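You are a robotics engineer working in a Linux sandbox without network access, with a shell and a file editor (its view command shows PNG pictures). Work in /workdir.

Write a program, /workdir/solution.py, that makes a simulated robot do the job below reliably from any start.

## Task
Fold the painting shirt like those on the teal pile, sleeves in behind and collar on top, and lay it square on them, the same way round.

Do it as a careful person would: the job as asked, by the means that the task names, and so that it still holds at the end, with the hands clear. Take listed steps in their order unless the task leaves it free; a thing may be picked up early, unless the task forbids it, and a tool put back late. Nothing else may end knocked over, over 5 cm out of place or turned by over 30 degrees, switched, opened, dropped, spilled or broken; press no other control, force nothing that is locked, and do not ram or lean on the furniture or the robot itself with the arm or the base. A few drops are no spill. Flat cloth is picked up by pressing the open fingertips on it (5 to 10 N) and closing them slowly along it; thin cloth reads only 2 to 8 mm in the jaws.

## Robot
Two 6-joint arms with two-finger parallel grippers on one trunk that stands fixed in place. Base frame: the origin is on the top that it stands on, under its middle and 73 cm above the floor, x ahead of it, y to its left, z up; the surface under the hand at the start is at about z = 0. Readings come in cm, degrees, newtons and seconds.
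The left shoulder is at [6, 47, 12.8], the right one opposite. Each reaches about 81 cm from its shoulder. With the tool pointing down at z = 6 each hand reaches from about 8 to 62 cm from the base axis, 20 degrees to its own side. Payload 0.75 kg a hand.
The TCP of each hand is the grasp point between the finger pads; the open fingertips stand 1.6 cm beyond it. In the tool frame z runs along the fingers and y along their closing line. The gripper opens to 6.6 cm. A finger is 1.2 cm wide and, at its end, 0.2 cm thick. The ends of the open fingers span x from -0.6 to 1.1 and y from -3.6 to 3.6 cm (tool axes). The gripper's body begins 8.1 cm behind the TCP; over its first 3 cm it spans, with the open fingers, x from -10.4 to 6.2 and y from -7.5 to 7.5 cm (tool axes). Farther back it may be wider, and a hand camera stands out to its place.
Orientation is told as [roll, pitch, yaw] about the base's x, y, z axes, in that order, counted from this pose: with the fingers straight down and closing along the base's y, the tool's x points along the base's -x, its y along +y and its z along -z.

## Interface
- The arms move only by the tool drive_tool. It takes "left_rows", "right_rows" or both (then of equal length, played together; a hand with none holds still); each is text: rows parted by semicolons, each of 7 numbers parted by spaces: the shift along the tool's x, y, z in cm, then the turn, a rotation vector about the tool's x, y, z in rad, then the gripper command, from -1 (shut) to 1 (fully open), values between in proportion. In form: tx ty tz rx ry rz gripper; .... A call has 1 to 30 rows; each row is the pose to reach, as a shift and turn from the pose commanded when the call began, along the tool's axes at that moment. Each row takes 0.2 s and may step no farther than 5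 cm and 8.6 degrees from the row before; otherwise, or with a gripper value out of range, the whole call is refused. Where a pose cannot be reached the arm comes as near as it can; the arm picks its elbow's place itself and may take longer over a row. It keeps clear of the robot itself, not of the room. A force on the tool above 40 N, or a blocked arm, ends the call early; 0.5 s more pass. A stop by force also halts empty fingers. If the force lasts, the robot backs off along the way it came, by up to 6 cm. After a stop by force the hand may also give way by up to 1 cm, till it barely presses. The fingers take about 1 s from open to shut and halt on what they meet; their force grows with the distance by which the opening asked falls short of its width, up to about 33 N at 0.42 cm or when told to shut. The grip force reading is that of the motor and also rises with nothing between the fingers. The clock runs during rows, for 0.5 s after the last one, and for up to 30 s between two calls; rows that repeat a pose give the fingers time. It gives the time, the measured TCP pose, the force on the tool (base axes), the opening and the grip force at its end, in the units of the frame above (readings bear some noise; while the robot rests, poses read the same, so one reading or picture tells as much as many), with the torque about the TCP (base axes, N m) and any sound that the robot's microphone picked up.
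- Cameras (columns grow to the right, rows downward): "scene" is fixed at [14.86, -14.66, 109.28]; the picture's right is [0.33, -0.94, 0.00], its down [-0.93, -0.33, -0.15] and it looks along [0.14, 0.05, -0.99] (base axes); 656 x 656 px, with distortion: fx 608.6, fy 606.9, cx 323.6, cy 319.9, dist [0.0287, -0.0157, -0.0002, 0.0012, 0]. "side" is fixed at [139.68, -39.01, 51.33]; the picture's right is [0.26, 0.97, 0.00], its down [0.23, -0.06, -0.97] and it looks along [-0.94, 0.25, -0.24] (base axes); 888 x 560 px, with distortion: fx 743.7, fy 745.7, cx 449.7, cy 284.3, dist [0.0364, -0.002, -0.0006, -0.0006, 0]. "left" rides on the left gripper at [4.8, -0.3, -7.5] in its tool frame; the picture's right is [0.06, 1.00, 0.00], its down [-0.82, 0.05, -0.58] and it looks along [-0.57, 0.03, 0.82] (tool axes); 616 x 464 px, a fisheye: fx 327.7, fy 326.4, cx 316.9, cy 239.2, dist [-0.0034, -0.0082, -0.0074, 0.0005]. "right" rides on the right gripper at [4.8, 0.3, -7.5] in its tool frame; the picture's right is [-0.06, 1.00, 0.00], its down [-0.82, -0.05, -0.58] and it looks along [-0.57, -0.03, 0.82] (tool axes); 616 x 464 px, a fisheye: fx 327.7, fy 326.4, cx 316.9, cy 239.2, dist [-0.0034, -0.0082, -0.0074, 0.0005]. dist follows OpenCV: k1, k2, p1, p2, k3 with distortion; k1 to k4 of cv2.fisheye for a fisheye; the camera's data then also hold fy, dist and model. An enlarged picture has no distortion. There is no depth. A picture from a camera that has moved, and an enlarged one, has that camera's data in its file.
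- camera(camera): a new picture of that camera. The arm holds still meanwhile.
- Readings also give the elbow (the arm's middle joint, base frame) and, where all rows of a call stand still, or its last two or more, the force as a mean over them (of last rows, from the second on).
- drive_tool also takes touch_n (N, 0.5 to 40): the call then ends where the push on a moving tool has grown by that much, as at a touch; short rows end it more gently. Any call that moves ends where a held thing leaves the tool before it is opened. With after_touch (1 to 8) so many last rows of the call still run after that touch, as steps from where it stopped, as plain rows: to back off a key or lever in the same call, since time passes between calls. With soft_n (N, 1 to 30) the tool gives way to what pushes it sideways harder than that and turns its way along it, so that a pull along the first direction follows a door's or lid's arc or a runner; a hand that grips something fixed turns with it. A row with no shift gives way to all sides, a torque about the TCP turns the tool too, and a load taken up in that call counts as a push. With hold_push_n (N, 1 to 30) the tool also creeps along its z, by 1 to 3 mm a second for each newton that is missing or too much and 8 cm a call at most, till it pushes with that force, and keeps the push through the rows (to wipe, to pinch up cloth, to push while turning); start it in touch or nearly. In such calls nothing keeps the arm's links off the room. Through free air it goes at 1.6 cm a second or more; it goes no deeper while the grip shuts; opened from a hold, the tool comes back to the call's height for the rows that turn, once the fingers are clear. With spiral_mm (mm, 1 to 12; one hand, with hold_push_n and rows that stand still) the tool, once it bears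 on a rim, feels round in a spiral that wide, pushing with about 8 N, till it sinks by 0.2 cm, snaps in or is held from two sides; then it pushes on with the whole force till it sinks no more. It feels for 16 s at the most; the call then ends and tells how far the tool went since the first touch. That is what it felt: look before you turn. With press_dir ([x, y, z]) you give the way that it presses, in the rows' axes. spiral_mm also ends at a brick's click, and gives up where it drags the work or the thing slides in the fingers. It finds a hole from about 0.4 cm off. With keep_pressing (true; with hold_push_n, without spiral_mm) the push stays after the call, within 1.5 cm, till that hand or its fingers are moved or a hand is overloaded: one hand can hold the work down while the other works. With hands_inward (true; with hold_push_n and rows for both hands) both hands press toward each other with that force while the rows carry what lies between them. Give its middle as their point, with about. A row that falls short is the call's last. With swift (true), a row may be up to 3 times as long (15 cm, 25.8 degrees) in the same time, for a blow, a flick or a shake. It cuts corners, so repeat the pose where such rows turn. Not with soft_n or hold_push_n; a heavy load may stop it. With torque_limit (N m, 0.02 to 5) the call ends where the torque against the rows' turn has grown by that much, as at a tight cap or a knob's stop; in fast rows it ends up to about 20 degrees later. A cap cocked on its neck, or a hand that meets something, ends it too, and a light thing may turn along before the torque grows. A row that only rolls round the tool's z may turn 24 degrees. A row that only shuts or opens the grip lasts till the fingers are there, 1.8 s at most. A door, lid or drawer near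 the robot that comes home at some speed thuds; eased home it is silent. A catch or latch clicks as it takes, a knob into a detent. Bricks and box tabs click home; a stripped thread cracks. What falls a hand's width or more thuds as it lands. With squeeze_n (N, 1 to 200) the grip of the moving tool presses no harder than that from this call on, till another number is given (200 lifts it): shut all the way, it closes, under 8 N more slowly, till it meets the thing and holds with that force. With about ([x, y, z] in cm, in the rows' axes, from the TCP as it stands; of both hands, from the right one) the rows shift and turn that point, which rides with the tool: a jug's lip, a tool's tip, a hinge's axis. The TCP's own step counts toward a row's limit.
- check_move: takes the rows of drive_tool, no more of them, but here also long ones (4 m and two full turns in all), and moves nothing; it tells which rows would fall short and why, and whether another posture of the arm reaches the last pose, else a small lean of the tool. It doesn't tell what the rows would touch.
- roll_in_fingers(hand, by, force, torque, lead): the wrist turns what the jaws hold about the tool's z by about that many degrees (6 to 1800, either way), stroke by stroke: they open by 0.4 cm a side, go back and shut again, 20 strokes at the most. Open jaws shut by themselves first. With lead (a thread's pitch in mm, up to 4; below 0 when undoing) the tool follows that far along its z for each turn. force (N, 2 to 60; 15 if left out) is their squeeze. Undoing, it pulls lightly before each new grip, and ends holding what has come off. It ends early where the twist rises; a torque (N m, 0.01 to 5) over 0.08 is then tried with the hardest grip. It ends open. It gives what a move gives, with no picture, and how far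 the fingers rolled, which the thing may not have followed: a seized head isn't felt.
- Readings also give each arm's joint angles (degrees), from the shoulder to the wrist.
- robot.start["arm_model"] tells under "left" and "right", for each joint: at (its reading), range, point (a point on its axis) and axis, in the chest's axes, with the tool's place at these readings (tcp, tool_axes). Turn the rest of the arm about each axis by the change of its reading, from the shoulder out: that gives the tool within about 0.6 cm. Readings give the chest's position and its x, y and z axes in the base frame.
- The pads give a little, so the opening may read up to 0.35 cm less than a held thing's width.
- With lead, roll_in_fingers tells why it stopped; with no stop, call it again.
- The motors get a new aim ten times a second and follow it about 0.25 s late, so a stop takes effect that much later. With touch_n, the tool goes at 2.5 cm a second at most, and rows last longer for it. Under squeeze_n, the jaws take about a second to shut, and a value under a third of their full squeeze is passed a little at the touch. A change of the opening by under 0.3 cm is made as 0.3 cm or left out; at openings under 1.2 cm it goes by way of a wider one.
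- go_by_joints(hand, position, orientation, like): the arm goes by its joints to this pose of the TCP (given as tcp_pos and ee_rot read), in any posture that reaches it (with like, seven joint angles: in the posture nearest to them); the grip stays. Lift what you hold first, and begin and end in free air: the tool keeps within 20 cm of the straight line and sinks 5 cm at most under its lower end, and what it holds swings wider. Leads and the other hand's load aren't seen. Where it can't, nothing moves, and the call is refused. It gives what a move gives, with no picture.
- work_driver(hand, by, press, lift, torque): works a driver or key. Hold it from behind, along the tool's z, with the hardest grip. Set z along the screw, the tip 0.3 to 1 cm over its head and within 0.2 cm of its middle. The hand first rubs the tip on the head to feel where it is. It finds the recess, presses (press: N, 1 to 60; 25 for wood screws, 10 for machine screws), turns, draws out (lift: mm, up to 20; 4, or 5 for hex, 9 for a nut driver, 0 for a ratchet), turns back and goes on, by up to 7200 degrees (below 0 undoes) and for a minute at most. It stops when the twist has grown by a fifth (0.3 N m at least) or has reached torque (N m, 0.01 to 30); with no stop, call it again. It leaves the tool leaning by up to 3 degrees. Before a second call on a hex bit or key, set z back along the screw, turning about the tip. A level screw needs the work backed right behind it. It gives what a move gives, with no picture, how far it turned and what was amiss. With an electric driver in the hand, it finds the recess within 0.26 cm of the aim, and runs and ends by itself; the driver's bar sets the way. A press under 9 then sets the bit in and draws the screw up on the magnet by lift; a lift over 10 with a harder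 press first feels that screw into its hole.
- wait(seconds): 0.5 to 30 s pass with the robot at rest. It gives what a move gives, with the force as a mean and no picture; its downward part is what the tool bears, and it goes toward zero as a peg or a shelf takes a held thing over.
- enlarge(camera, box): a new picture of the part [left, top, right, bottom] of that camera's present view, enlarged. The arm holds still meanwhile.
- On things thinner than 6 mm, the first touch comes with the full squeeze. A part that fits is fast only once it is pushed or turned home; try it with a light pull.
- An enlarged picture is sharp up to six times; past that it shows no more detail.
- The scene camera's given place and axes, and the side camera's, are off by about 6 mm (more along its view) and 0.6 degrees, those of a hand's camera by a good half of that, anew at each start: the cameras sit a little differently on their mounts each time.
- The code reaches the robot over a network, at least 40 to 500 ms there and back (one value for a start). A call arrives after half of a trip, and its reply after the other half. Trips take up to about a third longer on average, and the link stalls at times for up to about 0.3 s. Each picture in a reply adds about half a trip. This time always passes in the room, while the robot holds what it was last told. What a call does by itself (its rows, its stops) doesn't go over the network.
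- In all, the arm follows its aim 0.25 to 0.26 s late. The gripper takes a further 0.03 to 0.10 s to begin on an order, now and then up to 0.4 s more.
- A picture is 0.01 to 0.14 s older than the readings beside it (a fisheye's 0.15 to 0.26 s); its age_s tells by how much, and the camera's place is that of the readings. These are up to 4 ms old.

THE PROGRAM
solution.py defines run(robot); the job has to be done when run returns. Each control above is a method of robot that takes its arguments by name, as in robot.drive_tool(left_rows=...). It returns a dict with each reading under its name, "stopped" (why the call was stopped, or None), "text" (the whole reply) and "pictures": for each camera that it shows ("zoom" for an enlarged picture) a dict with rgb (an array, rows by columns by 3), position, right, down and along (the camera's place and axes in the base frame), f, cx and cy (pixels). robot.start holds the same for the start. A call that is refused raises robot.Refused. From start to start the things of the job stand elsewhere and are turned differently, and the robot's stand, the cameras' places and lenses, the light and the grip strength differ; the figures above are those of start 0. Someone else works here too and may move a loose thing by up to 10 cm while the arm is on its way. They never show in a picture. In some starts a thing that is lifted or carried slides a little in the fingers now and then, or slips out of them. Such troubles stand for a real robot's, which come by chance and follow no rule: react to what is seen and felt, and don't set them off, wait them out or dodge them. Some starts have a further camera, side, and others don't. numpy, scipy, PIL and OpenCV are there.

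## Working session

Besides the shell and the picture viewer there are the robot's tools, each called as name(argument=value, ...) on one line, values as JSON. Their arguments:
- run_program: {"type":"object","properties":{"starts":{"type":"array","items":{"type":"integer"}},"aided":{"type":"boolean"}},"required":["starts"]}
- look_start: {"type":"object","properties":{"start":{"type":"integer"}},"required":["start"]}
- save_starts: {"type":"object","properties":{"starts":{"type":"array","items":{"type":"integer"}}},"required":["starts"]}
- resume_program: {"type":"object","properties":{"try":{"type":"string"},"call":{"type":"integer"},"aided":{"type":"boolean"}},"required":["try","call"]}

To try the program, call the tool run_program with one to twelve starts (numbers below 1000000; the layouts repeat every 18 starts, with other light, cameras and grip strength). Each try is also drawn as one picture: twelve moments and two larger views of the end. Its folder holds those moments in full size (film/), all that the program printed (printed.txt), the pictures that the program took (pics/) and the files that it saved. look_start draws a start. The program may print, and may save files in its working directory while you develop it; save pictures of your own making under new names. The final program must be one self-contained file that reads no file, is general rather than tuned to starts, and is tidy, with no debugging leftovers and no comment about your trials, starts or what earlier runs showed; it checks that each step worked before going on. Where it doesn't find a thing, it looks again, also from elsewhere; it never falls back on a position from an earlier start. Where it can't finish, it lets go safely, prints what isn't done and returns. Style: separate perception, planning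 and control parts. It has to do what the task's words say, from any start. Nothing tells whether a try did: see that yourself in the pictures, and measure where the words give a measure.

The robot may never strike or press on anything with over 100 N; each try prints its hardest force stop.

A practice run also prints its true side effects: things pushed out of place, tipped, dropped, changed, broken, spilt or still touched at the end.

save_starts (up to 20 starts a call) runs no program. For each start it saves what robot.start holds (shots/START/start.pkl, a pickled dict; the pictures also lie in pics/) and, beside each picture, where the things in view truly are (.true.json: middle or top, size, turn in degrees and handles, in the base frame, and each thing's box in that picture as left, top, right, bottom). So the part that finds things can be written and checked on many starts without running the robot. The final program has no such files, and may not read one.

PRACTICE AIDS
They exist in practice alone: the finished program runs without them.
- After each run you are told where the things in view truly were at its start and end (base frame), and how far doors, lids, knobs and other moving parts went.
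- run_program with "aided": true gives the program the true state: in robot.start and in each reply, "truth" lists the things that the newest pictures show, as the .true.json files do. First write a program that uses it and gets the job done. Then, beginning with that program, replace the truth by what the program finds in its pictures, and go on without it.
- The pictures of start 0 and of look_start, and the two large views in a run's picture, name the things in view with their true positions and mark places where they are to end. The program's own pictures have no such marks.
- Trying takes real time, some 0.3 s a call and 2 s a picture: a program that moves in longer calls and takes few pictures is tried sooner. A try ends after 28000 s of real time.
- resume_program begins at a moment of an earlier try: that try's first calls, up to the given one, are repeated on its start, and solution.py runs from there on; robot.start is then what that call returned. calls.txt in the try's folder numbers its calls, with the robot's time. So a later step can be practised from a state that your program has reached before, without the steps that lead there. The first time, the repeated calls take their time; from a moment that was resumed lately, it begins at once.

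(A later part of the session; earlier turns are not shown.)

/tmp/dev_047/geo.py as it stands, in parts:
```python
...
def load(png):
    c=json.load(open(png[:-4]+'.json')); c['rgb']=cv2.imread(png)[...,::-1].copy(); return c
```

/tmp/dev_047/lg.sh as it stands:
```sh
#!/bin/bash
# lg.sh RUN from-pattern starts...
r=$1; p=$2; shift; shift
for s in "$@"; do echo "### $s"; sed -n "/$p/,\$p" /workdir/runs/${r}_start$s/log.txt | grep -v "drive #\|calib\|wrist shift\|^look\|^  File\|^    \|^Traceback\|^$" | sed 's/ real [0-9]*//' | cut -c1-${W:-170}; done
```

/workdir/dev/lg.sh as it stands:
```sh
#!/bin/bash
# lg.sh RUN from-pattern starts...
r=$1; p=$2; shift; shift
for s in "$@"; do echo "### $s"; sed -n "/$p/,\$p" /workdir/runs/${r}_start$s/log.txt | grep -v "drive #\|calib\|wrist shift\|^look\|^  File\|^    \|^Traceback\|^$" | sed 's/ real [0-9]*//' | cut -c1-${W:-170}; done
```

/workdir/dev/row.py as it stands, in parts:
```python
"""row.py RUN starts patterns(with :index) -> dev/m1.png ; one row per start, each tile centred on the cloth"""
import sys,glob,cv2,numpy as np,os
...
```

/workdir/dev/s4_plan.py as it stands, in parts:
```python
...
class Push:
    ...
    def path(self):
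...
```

View /workdir/dev/m2.png

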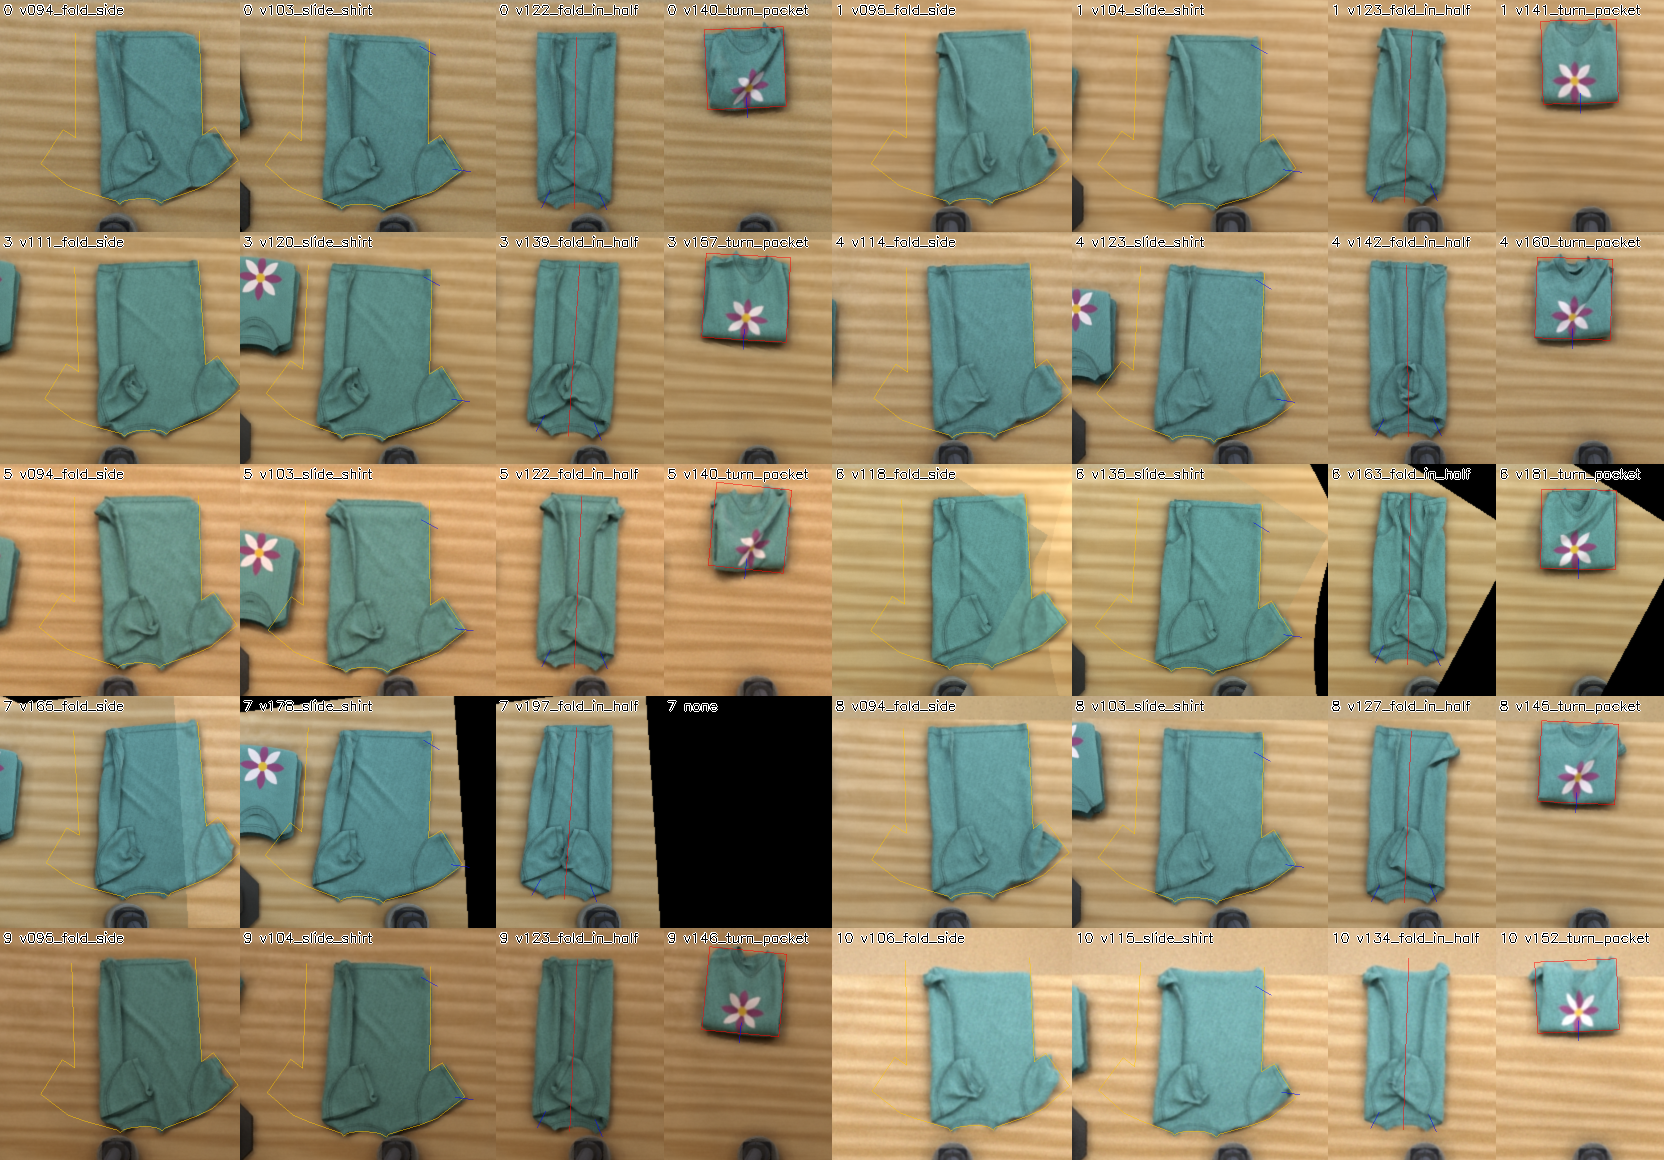

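```bash
cd /workdir; sed -n '/== turn_packet/,$p' runs/050_start3/log.txt | grep -v "^  File\|^    [a-z~^]*[ .(]\(?!drive\)" | cut -c1-230 | head -24; for s in 0 1 4; do echo "### $s";  sed -n '/== dock_pile/,$p' runs/050_start$s/log.txt | grep -v "^  File\|^look\|wrist sh\|^    [^d]" | cut -c1-200 | head -48; done
```

```text
== turn_packet #154 t266 real 1104
look #157 area 430 true mid[41.1,3.4,1.3] corners[[50.6,7.8,1.0],[50.4,-2.4,0.9],[36.2,1.9,0.7],[44.6,5.7,0.5]] neck[51.9,1.5,0.7] top3.8 open0.3
box [41.5,3.3,176.9] [21.1,21.2] out 0.7 ['[38.3,35.2,-9.0]', '[39.3,34.9,-6.0]']
PACKET [41.5,3.3,176.9] [21.1,21.2] length 0.84 width 1.05 sticking out 0.48 hollow 0.41 off the middle 0.15
    drive #159 t276.5 n4  r tip[31.2,3.7,4.4] err[0.1,-0.2,-0.1] F[1.0,3.0,3.0] o6.60 
  shift [-0.0,-0.25]
    drive #161 t277.8 n2  r tip[31.2,3.7,3.1] err[0.1,-0.1,0.1] F[1.0,3.0,3.0] o5.00 
    drive #162 t278.8 n2  r tip[31.2,3.7,0.9] err[0.2,-0.2,-0.1] F[1.0,3.0,3.0] o5.00 
    drive #163 t280.4 n5 8.0 r tip[31.2,3.8,0.4] err[0.2,-0.2,-0.6] F[-0.0,3.0,15.0] o5.03 
    drive #164 t281.8 n4 8.0 r tip[33.3,3.8,0.4] err[-0.2,-0.0,-0.6] F[-8.0,-12.0,6.0] o0.48 
  pinched r[33.6,3.7,0.4] want[33.5,3.8] lean[5.0,2.0] o0.48
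    drive #165 t285.3 n30  r tip[26.5,-5.1,1.5] err[26.3,23.0,-0.1] F[4.0,10.0,-2.0] o0.44  right hand out of reach, approached as far as the arm can: row 14 (row 14: joint 4 at its end (1 is at the shoulder); short by 2.4 cm and 
    drive #166 t286.1 n30  r tip[26.3,-5.4,2.1] err[12.4,25.2,0.3] F[5.0,10.0,-2.0] o0.44  right hand out of reach, approached as far as the arm can: row 1 (row 1: joint 4 at its end (1 is at the shoulder); short by 1.9 cm and 5.0
    drive #167 t286.9 n30  r tip[25.8,-5.7,2.7] err[12.0,24.9,1.0] F[4.0,10.0,-2.0] o0.44  right hand out of reach, approached as far as the arm can: row 1 (row 1: joint 4 at its end (1 is at the shoulder); short by 1.7 cm and 5.0
    drive #168 t287.8 n30  r tip[25.0,-6.1,3.4] err[11.1,24.5,1.7] F[5.0,11.0,-3.0] o0.44  right hand out of reach, approached as far as the arm can: row 1 (row 1: joint 4 at its end (1 is at the shoulder); short by 1.1 cm and 5.0
    drive #169 t288.6 n30  r tip[24.6,-6.2,3.9] err[10.8,24.4,2.2] F[5.0,9.0,-3.0] o0.44  right hand out of reach, approached as far as the arm can: row 1 (row 1: joint 4 at its end (1 is at the shoulder); short by 0.8 cm and 5.0 
    drive #170 t289.4 n30  r tip[24.2,-6.7,4.3] err[10.4,23.9,2.5] F[4.0,9.0,-2.0] o0.44  right hand out of reach, approached as far as the arm can: row 1 (row 1: joint 4 at its end (1 is at the shoulder); short by 0.6 cm and 5.0 
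    drive #171 t290.3 n30  r tip[23.8,-6.9,4.0] err[10.0,23.7,2.2] F[4.0,10.0,-1.0] o0.44  right hand out of reach, approached as far as the arm can: row 1 (row 1: joint 4 at its end (1 is at the shoulder); short by 0.5 cm and 4.0
Traceback (most recent call last):
### 0
== dock_pile #153 t311 real 1344
box [12.7,-12.8,10.6] [19.8,20.2] out 0.6 ['[33.0,46.5,11.0]', '[34.0,47.7,14.0]']
PACKET [12.7,-12.8,10.6] [19.8,20.2] length 1.42 width 0.57 sticking out 0.42 hollow 0.29 off the middle 0.47
stack [34.0,47.7,15.0] true ['[33.0,46.5,11.0]', '[34.0,47.7,14.0]']
pushes l28 w-90 s-7 l53 t-3 c1.4 ->[39.1,-5.5,11.6]
    drive #158 t318.6 n5  l tip[31.6,60.8,1.3] err[-0.2,-0.1,0.1] F[2.0,1.0,3.0] o6.60 
    drive #159 t325.5 n30  l tip[36.3,28.0,1.3] err[0.1,-0.1,0.1] F[-6.0,4.0,2.0] o6.60 
    drive #160 t327.5 n6  l tip[35.9,27.6,1.1] err[-0.0,-0.1,-0.1] F[6.0,-3.0,-4.0] o6.60 
    drive #161 t328.9 n3  l tip[36.0,27.6,12.3] err[0.1,-0.1,0.1] F[0.0,-0.0,-5.0] o6.60 
stack [39.8,16.4,13.4] true ['[38.8,15.6,12.0]', '[39.9,16.5,12.0]']
pushes l28 w-90 s-9 l21 t-2 c1.6 ->[41.0,-5.0,11.6]
    drive #165 t335.3 n5  l tip[38.2,29.8,1.1] err[-0.1,0.1,-0.1] F[2.0,0.0,3.0] o6.60 
    drive #166 t340.9 n24  l tip[39.8,8.3,1.0] err[-0.1,-0.1,-0.2] F[8.0,-8.0,-3.0] o6.60 
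    drive #167 t342.4 n3  l tip[40.1,8.2,12.3] err[0.1,-0.2,0.2] F[0.0,-0.0,-5.0] o6.60 
stack [42.9,-3.0,11.6] true ['[42.0,-3.8,11.0]', '[43.0,-3.0,11.0]']
== lay_on_pile #169 t345 real 1386
box [12.7,-12.8,9.6] [19.9,20.1] out 0.5 ['[42.0,-3.8,11.0]', '[43.0,-3.0,11.0]']
PACKET [12.7,-12.8,9.6] [19.9,20.1] length 1.38 width 0.53 sticking out 0.34 hollow 0.32 off the middle 0.54
    drive #173 t355.1 n4  l tip[21.1,-3.6,4.3] err[-0.0,0.2,-0.2] F[1.0,-1.0,3.0] o6.60 r tip[23.6,-18.7,4.5] err[0.0,-0.2,-0.0] F[0.0,1.0,4.0] o6.58 
  shift [-0.25,-0.75]
  shift [1.25,-0.25]
    drive #176 t357.2 n2  l tip[21.3,-3.8,2.9] err[0.1,0.0,-0.1] F[-2.0,9.0,0.0] o5.00 r tip[23.2,-18.8,2.7] err[-0.4,-0.3,-0.3] F[-5.0,-5.0,1.0] o4.98 
    drive #177 t358.5 n2  l tip[21.2,-3.8,1.3] err[0.1,0.0,0.3] F[2.0,-1.0,8.0] o5.00 r tip[23.9,-18.4,0.9] err[-0.1,-0.2,-0.1] F[1.0,2.0,3.0] o4.98 
    drive #178 t360.4 n5 8.0 l tip[21.2,-3.9,1.2] err[0.1,0.0,0.2] F[3.0,0.0,10.0] o5.00 
    drive #179 t361.9 n4 8.0 l tip[19.4,-4.4,1.4] err[0.8,-0.1,0.4] F[5.0,-6.0,11.0] o0.68 
  pinched l[18.7,-4.3,1.2] want[18.7,-4.3] lean[-4.0,-21.0] o0.68
    drive #180 t363.7 n5 8.0 r tip[23.9,-18.4,0.1] err[-0.1,-0.1,-0.9] F[-3.0,-8.0,21.0] o4.84 
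    drive #181 t365.4 n4 8.0 r tip[22.0,-18.5,0.1] err[0.5,0.2,-0.9] F[9.0,5.0,11.0] o0.50 
  pinched r[21.4,-18.8,0.1] want[21.2,-18.9] lean[-10.0,19.0] o0.50
    drive #182 t370.5 n21  l tip[48.4,5.4,5.7] err[-0.2,-0.4,0.2] F[-12.0,8.0,2.0] o0.64 r tip[51.7,-8.6,5.3] err[-0.1,0.1,-0.2] F[-14.0,-9.0,-1.0] o0.44 
    drive #183 t371.6 n1  l tip[48.5,5.5,5.6] err[-0.3,-0.6,0.1] F[-2.0,-2.0,4.0] o0.62 r tip[51.8,-8.6,5.4] err[-0.1,0.2,-0.1] F[-15.0,-10.0,-1.0] o0.44 
    drive #184 t372.7 n2  l tip[50.1,6.0,5.5] err[-0.2,-0.4,-0.0] F[-12.0,9.0,1.0] o3.04 r tip[53.3,-8.3,5.4] err[-0.0,0.2,-0.1] F[-16.0,-10.0,-3.0] o2.96 
    drive #185 t375.0 n7  l tip[51.7,6.9,14.0] err[0.0,0.2,-0.5] F[10.0,-8.0,1.0] o3.02 r tip[54.9,-8.2,14.4] err[0.1,-0.0,-0.0] F[17.0,10.0,3.0] o2.96 
    drive #189 t385.6 n1  r tip[29.6,-19.1,38.8] err[0.1,0.0,-0.4] F[0.0,1.0,3.0] o6.56 
laid REL mid[0.3,-0.7] hem[[-10.1,-6.2],[-8.5,8.0]] cuffs[[-1.0,1.9],[1.2,-2.0]] neck[-10.3,0.2] top9.6
== return_pile #192 t388 real 1532
box [42.7,-3.5,13.6] [22.4,20.3] out 0.3 ['[42.0,-3.8,11.0]', '[43.1,-3.0,11.0]']
pushes r44 w90 s0 l27 t0 c-0.0 ->[36.4,22.7,13.6] | l20 w90 s-8 l25 t1 c1.4 ->[34.0,47.7,15.0]
    drive #195 t396.7 n5  r tip[45.7,-16.5,1.0] err[-0.2,-0.1,-0.2] F[3.0,-0.0,3.0] o6.56 
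    drive #196 t403.5 n30  r tip[39.3,10.5,2.3] err[-0.2,0.7,1.1] F[10.0,15.0,1.0] o6.56 
    drive #197 t405.1 n3  r tip[39.5,10.1,12.8] err[0.0,0.3,0.6] F[-2.0,-2.0,-5.0] o6.56 
box [37.5,18.2,10.6] [21.7,28.2] out 1.3 ['[38.2,12.6,16.0]', '[37.3,21.0,7.0]']
pushes r44 w90 s0 l9 t-11 c1.5 ->[36.7,27.2,-0.2] | l28 w90 s0 l21 t15 c-1.0 ->[34.0,47.7,15.0]
    drive #201 t415.5 n5  r tip[38.5,5.0,2.0] err[0.1,0.0,0.7] F[2.0,-1.0,11.0] o6.56 
    drive #202 t419.9 n18  r tip[34.8,14.2,1.7] err[-0.3,0.3,0.5] F[6.0,11.0,-2.0] o6.56 
    drive #203 t421.3 n3  r tip[35.0,14.1,12.4] err[-0.0,0.2,0.2] F[-1.0,0.0,-5.0] o6.56 
box [33.5,28.1,12.8] [21.8,28.5] out 1.5 ['[34.6,22.7,20.0]', '[33.2,30.8,11.0]']
pushes l28 w90 s-11 l20 t2 c1.8 ->[32.8,47.7,15.0]
### 1
== dock_pile #154 t273 real 1259
box [12.5,-14.2,11.5] [21.1,18.6] out 0.4 ['[29.8,48.5,-11.0]', '[30.8,48.1,-8.0]']
PACKET [12.5,-14.2,11.5] [21.1,18.6] length 0.83 width 0.15 sticking out 0.27 hollow 0.55 off the middle 0.40
stack [31.8,48.1,-7.1] true ['[29.8,48.5,-11.0]', '[30.8,48.1,-8.0]']
pushes l28 w-90 s2 l53 t24 c-0.9 ->[38.1,-4.3,16.5]
    drive #159 t279.3 n5  l tip[32.5,61.4,1.4] err[-0.1,0.0,0.2] F[0.0,1.0,4.0] o6.60 
    drive #160 t285.9 n30  l tip[30.7,28.4,1.2] err[-0.0,-0.1,0.0] F[-5.0,3.0,2.0] o6.60 
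    drive #161 t287.6 n6  l tip[30.4,28.0,1.2] err[-0.2,-0.1,-0.0] F[7.0,-4.0,-4.0] o6.60 
    drive #162 t288.8 n3  l tip[30.7,27.9,12.5] err[0.2,-0.3,0.3] F[1.0,-0.0,-6.0] o6.60 
stack [29.5,16.1,4.8] true ['[27.2,15.7,3.0]', '[28.3,16.2,3.0]']
pushes l28 w-90 s8 l22 t12 c-2.1 ->[36.7,-4.8,16.5]
    drive #166 t294.1 n5  l tip[26.4,29.2,1.1] err[0.0,0.0,-0.1] F[-2.0,9.0,21.0] o6.60 
    drive #167 t295.1 n30  l tip[26.5,28.6,1.1] err[-4.2,21.3,-0.1] F[3.0,-1.0,0.0] o6.60 stopped in row 3 (left hand): the force on the tool passed its limit at 40 N (the readings are from after the 
Traceback (most recent call last):
<run_path>.Setback: stopped in row 3 (left hand): the force on the tool passed its limit at 40 N (the readings are from after the stop); the commanded pose is now the measured one

END #167 real 1299
### 4
== dock_pile #173 t303 real 1336
box [12.4,-14.1,7.8] [20.5,18.9] out 0.9 ['[30.0,38.3,-5.0]', '[31.0,38.4,-2.0]']
PACKET [12.4,-14.1,7.8] [20.5,18.9] length 1.09 width 0.00 sticking out 0.60 hollow 0.41 off the middle 0.01
stack [31.2,37.8,-1.2] true ['[30.0,38.3,-5.0]', '[31.0,38.4,-2.0]']
pushes l28 w-90 s3 l44 t14 c-1.1 ->[38.6,-5.8,12.8]
    drive #178 t309.4 n5  l tip[30.3,51.2,1.2] err[-0.1,0.1,-0.0] F[2.0,0.0,4.0] o6.59 
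    drive #179 t315.9 n30  l tip[31.2,26.7,1.2] err[-0.2,-0.0,0.0] F[6.0,-3.0,-2.0] o6.59 
    drive #180 t317.1 n3  l tip[31.5,26.5,12.2] err[0.1,-0.2,0.0] F[-0.0,-2.0,-4.0] o6.59 
stack [31.8,14.4,6.6] true ['[30.2,14.1,5.0]', '[31.5,14.7,5.0]']
pushes l28 w-90 s4 l21 t6 c-1.2 ->[37.2,-6.2,12.8]
    drive #184 t322.5 n5  l tip[28.9,27.5,1.0] err[-0.2,0.1,-0.2] F[1.0,1.0,3.0] o6.59 
    drive #185 t327.9 n24  l tip[32.9,6.4,1.1] err[-0.2,-0.1,-0.1] F[4.0,-8.0,-2.0] o6.59 
    drive #186 t329.1 n3  l tip[33.2,6.0,12.4] err[0.1,-0.5,0.3] F[-0.0,0.0,-4.0] o6.59 
stack [35.0,-5.6,13.3] true ['[33.4,-6.4,12.0]', '[34.6,-5.5,12.0]']
pushes l28 w-90 s11 l10 t-11 c-0.6 ->[38.4,-15.0,2.8]
    drive #190 t335.4 n5  l tip[31.3,7.6,0.8] err[-0.1,0.5,-0.4] F[1.0,-1.0,3.0] o6.59 
    drive #191 t339.5 n18  l tip[36.9,-2.0,1.1] err[-0.2,-0.2,-0.1] F[7.0,-11.0,-2.0] o6.59 
    drive #192 t340.7 n3  l tip[36.9,-2.2,12.1] err[-0.2,-0.4,-0.1] F[0.0,-0.0,-5.0] o6.59 
stack [36.3,-13.9,3.8] true ['[34.7,-14.3,3.0]', '[36.0,-13.9,3.0]']
pushes r28 w90 s-14 l8 t9 c1.0 ->[37.2,-6.2,12.8]
    drive #196 t346.5 n5  r tip[36.0,-27.3,1.3] err[-0.3,-0.1,0.1] F[1.0,0.0,3.0] o6.59 
    drive #197 t350.7 n18  r tip[39.1,-19.3,1.1] err[-0.1,0.1,-0.1] F[8.0,5.0,-4.0] o6.59 
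    drive #198 t351.9 n3  r tip[39.2,-19.4,12.1] err[0.0,0.0,-0.1] F[-1.0,0.0,-5.0] o6.59 
stack [35.6,-8.0,11.4] true ['[34.0,-8.6,10.0]', '[35.2,-7.8,10.0]']
== lay_on_pile #200 t354 real 1400
box [12.4,-14.1,8.7] [20.4,18.9] out 1.0 ['[34.0,-8.6,10.0]', '[35.2,-7.8,10.0]']
PACKET [12.4,-14.1,8.7] [20.4,18.9] length 1.12 width 0.00 sticking out 0.68 hollow 0.43 off the middle 0.07
    drive #204 t362.3 n4  l tip[21.5,-5.6,4.5] err[0.1,0.2,-0.0] F[1.0,-1.0,6.0] o6.59 r tip[23.3,-19.6,4.3] err[-0.1,-0.3,-0.2] F[0.0,1.0,5.0] o6.59 
  shift [-0.75,0.5]
  shift [0.25,0.25]
    drive #207 t363.6 n2  l tip[22.2,-6.0,3.9] err[0.9,-0.2,0.9] F[7.0,-10.0,10.0] o5.03 r tip[23.3,-19.5,2.8] err[-0.1,-0.2,-0.2] F[2.0,1.0,5.0] o4.99 
    drive #208 t364.6 n2  l tip[22.3,-6.0,3.7] err[1.7,-0.3,2.7] F[6.0,3.0,30.0] o4.99 r tip[23.4,-19.4,0.9] err[-0.1,-0.2,-0.1] F[2.0,1.0,4.0] o4.99 
    drive #209 t366.1 n5 8.0 l tip[21.9,-5.8,3.9] err[1.3,-0.2,2.8] F[4.0,-0.0,10.0] o5.11 
    drive #210 t367.5 n4 8.0 l tip[19.8,-6.0,3.6] err[1.6,-0.0,2.6] F[9.0,-6.0,13.0] o0.00 
  pinched l[19.4,-6.1,3.8] want[18.8,-6.1] lean[-4.0,-21.0] o0.00
    drive #211 t368.4 n2  l tip[19.0,-6.1,3.9] err[-0.6,-0.4,0.0] F[-6.0,9.0,6.0] o2.92 
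    drive #212 t370.0 n5 8.0 r tip[23.4,-19.3,0.5] err[-0.1,-0.1,-0.5] F[0.0,-1.0,13.0] o4.95 
    drive #213 t371.4 n4 8.0 r tip[21.4,-19.4,0.8] err[0.4,0.1,-0.2] F[9.0,4.0,12.0] o0.74 
  pinched r[20.9,-19.6,0.5] want[20.9,-19.7] lean[-10.0,19.0] o0.74
    drive #214 t372.3 n2  l tip[20.3,-6.7,4.3] err[-1.0,-0.9,1.3] F[-11.0,10.0,15.0] o4.80 
    drive #215 t373.3 n2  l tip[20.5,-6.6,4.2] err[-1.6,-1.5,3.2] F[-9.0,-2.0,37.0] o4.56 
    drive #216 t374.9 n5 8.0 l tip[21.1,-6.0,4.4] err[-1.1,-0.8,3.3] F[-6.0,-3.0,12.0] o4.84 
    drive #217 t376.2 n4 8.0 l tip[21.2,-5.3,3.8] err[1.5,0.1,2.8] F[9.0,-6.0,14.0] o0.00 
  pinched l[18.6,-6.3,4.3] want[18.8,-6.1] lean[-11.0,-22.0] o0.00
    drive #218 t377.2 n2  l tip[20.6,-5.7,4.3] err[-0.6,-0.5,0.2] F[-7.0,8.0,5.0] o2.89 
    drive #219 t378.7 n2  l tip[20.8,-5.9,3.6] err[-0.5,-0.2,0.6] F[-1.0,-4.0,8.0] o4.91 
    drive #220 t379.6 n2  l tip[21.3,-6.5,3.4] err[-0.4,-0.8,2.4] F[-6.0,4.0,32.0] o4.88 
    drive #221 t381.2 n5 8.0 l tip[21.3,-6.3,3.5] err[-0.5,-0.6,2.5] F[-2.0,-4.0,10.0] o4.95 
```

```bash
cd /workdir; python3 - <<'E'
import glob,cv2,numpy as np,os
ims=[]
for s in (0,4):
    fs=sorted(glob.glob(f'runs/050_start{s}/v*.png')); i=[k for k,f in enumerate(fs) if 'dock' in f][0]
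    for f in fs[i+1:][:12]:
        im=cv2.imread(f); H,W=im.shape[:2]; im=im[int(H-(58+8)*8):int(H-(-5+8)*8),int(W-(64+50)*8):int(W-(-34+50)*8)]; im=cv2.resize(im,None,fx=.45,fy=.45,interpolation=cv2.INTER_AREA)
        cv2.putText(im,f'{s} '+os.path.basename(f)[:-4],(3,14),0,0.45,(0,0,255),1); ims.append(im)
while len(ims)%5: ims.append(0*ims[0])
cv2.imwrite('dev/m1.png',np.vstack([np.hstack(ims[i:i+5]) for i in range(0,len(ims),5)]))
E
```

```text
(no output)
```

View /workdir/dev/m1.png

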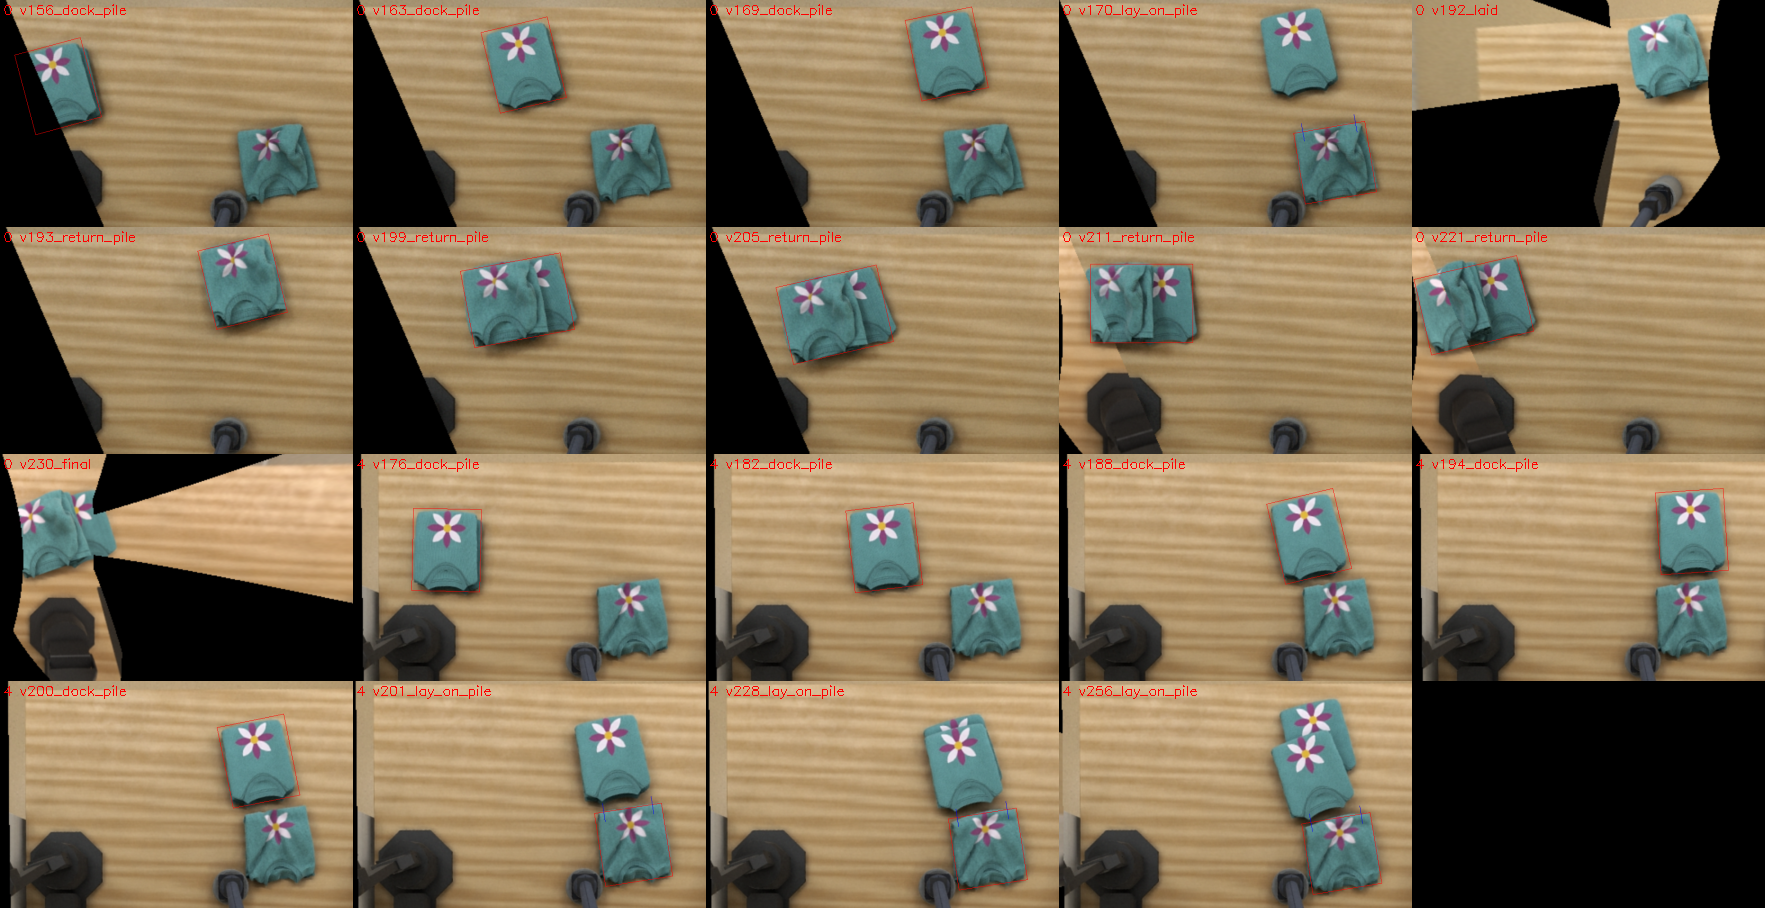

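```bash
cd /workdir; grep -h "out of reach" runs/050_start{3,5,6,8,9,10}/log.txt | grep drive | awk 'NR%7==1' | cut -c1-330; sed -n 160,166p runs/050_start3/calls.txt | cut -c1-260; python3 - <<'E'
import pickle,numpy as np
d=pickle.load(open('shots/0/start.pkl','rb'))
for j in d['arm_model']['right']['joints'] if 'joints' in d['arm_model']['right'] else d['arm_model']['right']: print(j)
E
ls runs/050_start1/film | tail -4; grep -B12 "blocked" runs/050_start7/log.txt | grep drive | cut -c1-220 | tail -5
```

```text
    drive #165 t285.3 n30  r tip[26.5,-5.1,1.5] err[26.3,23.0,-0.1] F[4.0,10.0,-2.0] o0.44  right hand out of reach, approached as far as the arm can: row 14 (row 14: joint 4 at its end (1 is at the shoulder); short by 2.4 cm and 5.0 degrees)
    drive #148 t299.6 n30  r tip[26.9,-5.1,1.3] err[27.5,21.7,-0.2] F[5.0,10.0,-2.0] o0.38  right hand out of reach, approached as far as the arm can: row 15 (row 15: joint 4 at its end (1 is at the shoulder); short by 2.3 cm and 5.0 degrees)
    drive #187 t347.1 n5 8.0 r tip[31.6,3.2,0.6] err[-0.2,-0.1,-0.4] F[2.0,4.0,5.0] o4.99  right hand out of reach, approached as far as the arm can: row 1 (row 1: joint 4 at its end (1 is at the shoulder); short by 0.0 cm and 0.0 degrees)
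    drive #195 t356.3 n30  r tip[26.7,3.7,5.1] err[23.6,33.2,3.5] F[6.0,16.0,-0.0] o0.31  right hand out of reach, approached as far as the arm can: row 2 (row 2: joint 4 at its end (1 is at the shoulder); short by 2.5 cm and 5.0 degrees)
    drive #158 t272.5 n30  r tip[24.2,-7.1,4.2] err[9.1,22.7,2.4] F[5.0,10.0,-1.0] o0.42  right hand out of reach, approached as far as the arm can: row 1 (row 1: joint 4 at its end (1 is at the shoulder); short by 0.4 cm and 5.0 degrees)
    drive #158 t297.3 n30  r tip[30.5,4.7,2.0] err[29.1,33.3,0.5] F[6.0,12.0,-0.0] o0.34  right hand out of reach, approached as far as the arm can: row 1 (row 1: joint 4 at its end (1 is at the shoulder); short by 1.1 cm and 4.0 degrees)
    drive #162 t294.1 n30  r tip[33.3,3.2,1.5] err[31.1,30.9,-0.1] F[-9.0,-15.0,-1.0] o0.34  right hand out of reach, approached as far as the arm can: row 1 (row 1: joint 4 at its end (1 is at the shoulder); short by 1.9 cm and 5.0 degrees)
160 276.6 s camera
161 277.8 s drive_tool
162 278.8 s drive_tool
163 280.4 s drive_tool
164 281.8 s drive_tool
165 285.3 s drive_tool
166 286.1 s drive_tool
at
range
point
axis
slides
tcp
tool_axes
08_181s.png
09_241s.png
10_275s.png
11_295s.png
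    drive #214 t375.9 n1  r tip[8.9,-0.3,3.2] err[0.8,0.5,2.2] F[8.0,8.0,-4.0] o4.44  right hand out of reach, approached as far as the arm can: row 1 (row 1: the arm would meet the robot's body; short by 2.5 cm and 2.0 
    drive #215 t376.8 n5 8.0 r tip[8.9,-0.3,3.2] err[0.0,-0.0,0.0] F[8.0,10.0,-5.0] o4.44  right hand out of reach, approached as far as the arm can: row 1 (row 1: the arm would meet the robot's body; short by 0.0 cm and
    drive #216 t378.2 n4 8.0 r tip[9.9,0.3,4.3] err[-1.2,-0.2,1.1] F[-3.0,-7.0,3.0] o0.00 
    drive #217 t379.3 n2  r tip[8.8,-0.0,4.8] err[-0.9,0.0,0.2] F[3.0,8.0,-4.0] o3.00 
    drive #218 t380.4 n2  r tip[8.7,-0.1,4.4] err[0.1,0.4,1.4] F[1.0,2.0,-2.0] o4.58 stopped in row 2 (right hand): the arm was blocked (hand on the robot's body); the commanded pose is now the measured one
```

```bash
cd /workdir; python3 - <<'E'
import cv2,glob,numpy as np
ims=[]
for s in (1,3,7):
    f=sorted(glob.glob(f'runs/050_start{s}/film/*'))[-1]; im=cv2.imread(f); print(f,im.shape); ims.append(cv2.resize(im,None,fx=420/im.shape[0],fy=420/im.shape[0]))
cv2.imwrite('dev/m1.png',np.hstack(ims))
E
```

```text
runs/050_start1/film/11_295s.png (400, 640, 3)
runs/050_start3/film/11_290s.png (400, 640, 3)
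runs/050_start7/film/11_380s.png (400, 640, 3)
```

View /workdir/dev/m1.png

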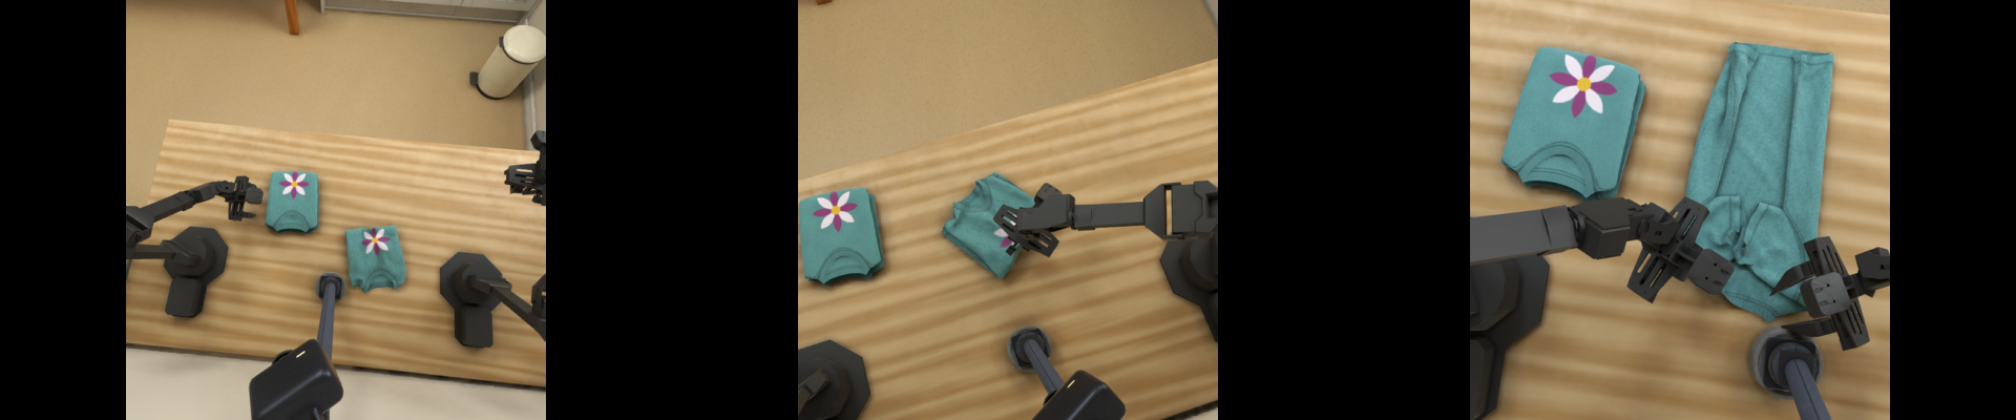

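```bash
cd /workdir; W=150 dev/lg.sh 050 draw_apart 2 11 | grep -v "shift\|clean" | head -70; B=0,58,-48,42 S=0.42 C=6 ONLY=2,11 python3 dev/b.py 050 "" 99; sed -n '/== fold_side/,/== slide_shirt/p' runs/050_start7/log.txt | grep -v drive | cut -c1-170 | head -30
```

```text
### 2
== draw_apart #16 t32
  pinched r[21.6,-2.4,0.1] want[21.5,-2.7] lean[0.0,0.0] o0.22
neck [31.8,-1.7,-159.3] 0.20
== lay_out #28 t50
  pinched l[20.5,8.5,0.2] want[20.5,8.7] lean[2.0,-1.0] o0.36
  pinched r[30.2,-9.1,0.6] want[30.2,-9.1] lean[4.0,15.0] o0.34
neck [11.7,-1.1,12.0] 0.17
FIT [10.4,1.9,8.1] cuffs [[9.8,17.2],[15.7,-19.4]]
OPEN body 4.62 sleeves 1.08 wrinkles 1.51 beyond 0.00
== lay_out #47 t91
  pinched l[15.3,14.1,0.4] want[15.2,14.3] lean[-2.0,-7.0] o0.36
  pinched r[16.6,-6.7,0.2] want[16.5,-6.7] lean[-2.0,1.0] o0.46
neck [8.5,-3.7,7.3] 0.23
FIT [7.6,1.5,0.4] cuffs [[9.4,20.0],[13.7,-16.0]]
OPEN body 3.21 sleeves 1.24 wrinkles 2.42 beyond 0.00
== lay_out #66 t133
  pinched l[13.7,11.5,0.7] want[13.6,11.8] lean[-4.0,-21.0] o0.28
  pinched r[13.1,-9.8,0.5] want[13.1,-9.8] lean[-8.0,7.0] o0.31
neck [9.3,-1.0,7.4] 0.16
FIT [8.7,1.3,4.2] cuffs [[10.6,18.7],[15.6,-16.4]]
OPEN body 1.47 sleeves 1.18 wrinkles 0.47 beyond 0.00
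== lay_out #85 t170
  pinched l[14.6,14.2,0.5] want[14.7,14.5] lean[-2.0,-11.0] o0.34
  pinched r[15.0,-7.7,0.3] want[15.0,-7.7] lean[-6.0,3.0] o0.27
neck [8.9,-2.1,6.0] 0.26
FIT [8.4,-0.1,5.1] cuffs [[11.4,21.3],[10.3,-15.3]]
OPEN body 1.27 sleeves 1.34 wrinkles 2.15 beyond 0.00
== lay_out #104 t217
  pinched l[14.9,12.3,0.6] want[14.7,13.2] lean[-2.0,-13.0] o0.35
  pinched r[14.9,-10.2,0.2] want[14.9,-10.3] lean[-4.0,5.0] o0.34
neck [9.4,-1.6,9.6] 0.26
FIT [8.7,0.1,4.5] cuffs [[11.0,22.1],[12.1,-17.8]]
OPEN body 0.12 sleeves 0.98 wrinkles 1.88 beyond 0.00
== lay_out #123 t259
  pinched l[14.4,13.6,0.6] want[14.4,13.9] lean[-2.0,-16.0] o0.38
  pinched r[15.5,-11.2,0.2] want[15.4,-11.1] lean[-2.0,4.0] o0.29
<run_path>.Setback: the shirt doesn't lie open
END #139
### 11
== draw_apart #16 t37
  pinched r[25.2,9.0,0.3] want[25.2,8.7] lean[4.0,0.0] o0.42
neck [36.2,-0.1,172.0] 0.22
== lay_out #28 t59
  pinched l[30.8,14.3,0.0] want[30.7,14.6] lean[6.0,-12.0] o0.34
  pinched r[32.2,-4.5,0.4] want[32.1,-4.7] lean[6.0,6.0] o0.51
neck [10.6,-3.9,-5.5] 0.44
FIT [9.2,-1.4,2.8] cuffs [[7.1,21.5],[13.7,-19.3]]
OPEN body 6.28 sleeves 0.77 wrinkles 6.18 beyond 0.00
== draw_apart #47 t99
  pinched r[24.4,-16.8,0.4] want[24.2,-17.0] lean[0.0,0.0] o0.27
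neck [10.3,-25.6,22.3] 0.23
FIT [9.7,-25.1,23.4] cuffs [[10.3,23.7],[12.0,-23.4]]
OPEN body 2.70 sleeves 0.19 wrinkles 6.06 beyond 0.00
== lay_out #67 t131
== let_go #67 t131
neck [10.3,-25.6,22.1] 0.23
FIT [9.6,-25.0,23.2] cuffs [[10.4,23.7],[12.0,-23.4]]
OPEN body 2.55 sleeves 0.19 wrinkles 6.17 beyond 0.00
== lay_out #77 t145
== let_go #77 t145
neck [10.2,-25.4,22.1] 0.23
FIT [9.6,-25.0,23.2] cuffs [[10.4,23.7],[12.1,-23.4]]
OPEN body 2.56 sleeves 0.19 wrinkles 6.11 beyond 0.00
== lay_out #87 t158
== let_go #87 t158
neck [10.2,-25.4,22.1] 0.24
FIT [9.7,-25.1,23.4] cuffs [[10.4,23.8],[12.0,-23.4]]
OPEN body 2.73 sleeves 0.19 wrinkles 6.08 beyond 0.00
== lay_out #97 t172
== fold_side #124 t230 real 883
  wrist shift [0.0,-0.1,0.3] turn 5.6
look #129 area 1435 true mid[27.9,-2.6,0.4] corners[[50.7,12.8,0.2],[50.4,-18.6,1.2],[17.0,-22.7,0.1],[19.3,15.5,0.1]] neck[8.2,-2.1,0.2] top2.3 open0.97
FIT [8.7,-3.3,-0.6] cuffs [[14.2,20.9],[8.8,-21.6]]
== slide_shirt #129 t234 real 890
== fold_side #162 t295 real 1179
  wrist shift [0.1,-0.3,0.3] turn 5.6
look #169 area 1146 true mid[26.8,-6.1,0.6] corners[[47.7,3.3,2.9],[50.3,-18.1,1.1],[17.4,-26.0,0.1],[16.6,-3.0,1.1]] neck[7.2,-4.6,0.2] top3.4 open0.77
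FIT [7.4,-7.0,4.0] cuffs [[4.2,12.5],[8.8,-21.6]]
SIDE off the line 0.58 askew 1.92 uneven 0.24 [12.6,12.2,11.0,10.6,10.0,8.8,7.6] [17.7,21.8,20.4,15.9,15.8,15.5,15.4]
== slide_shirt #169 t304 real 1198
```

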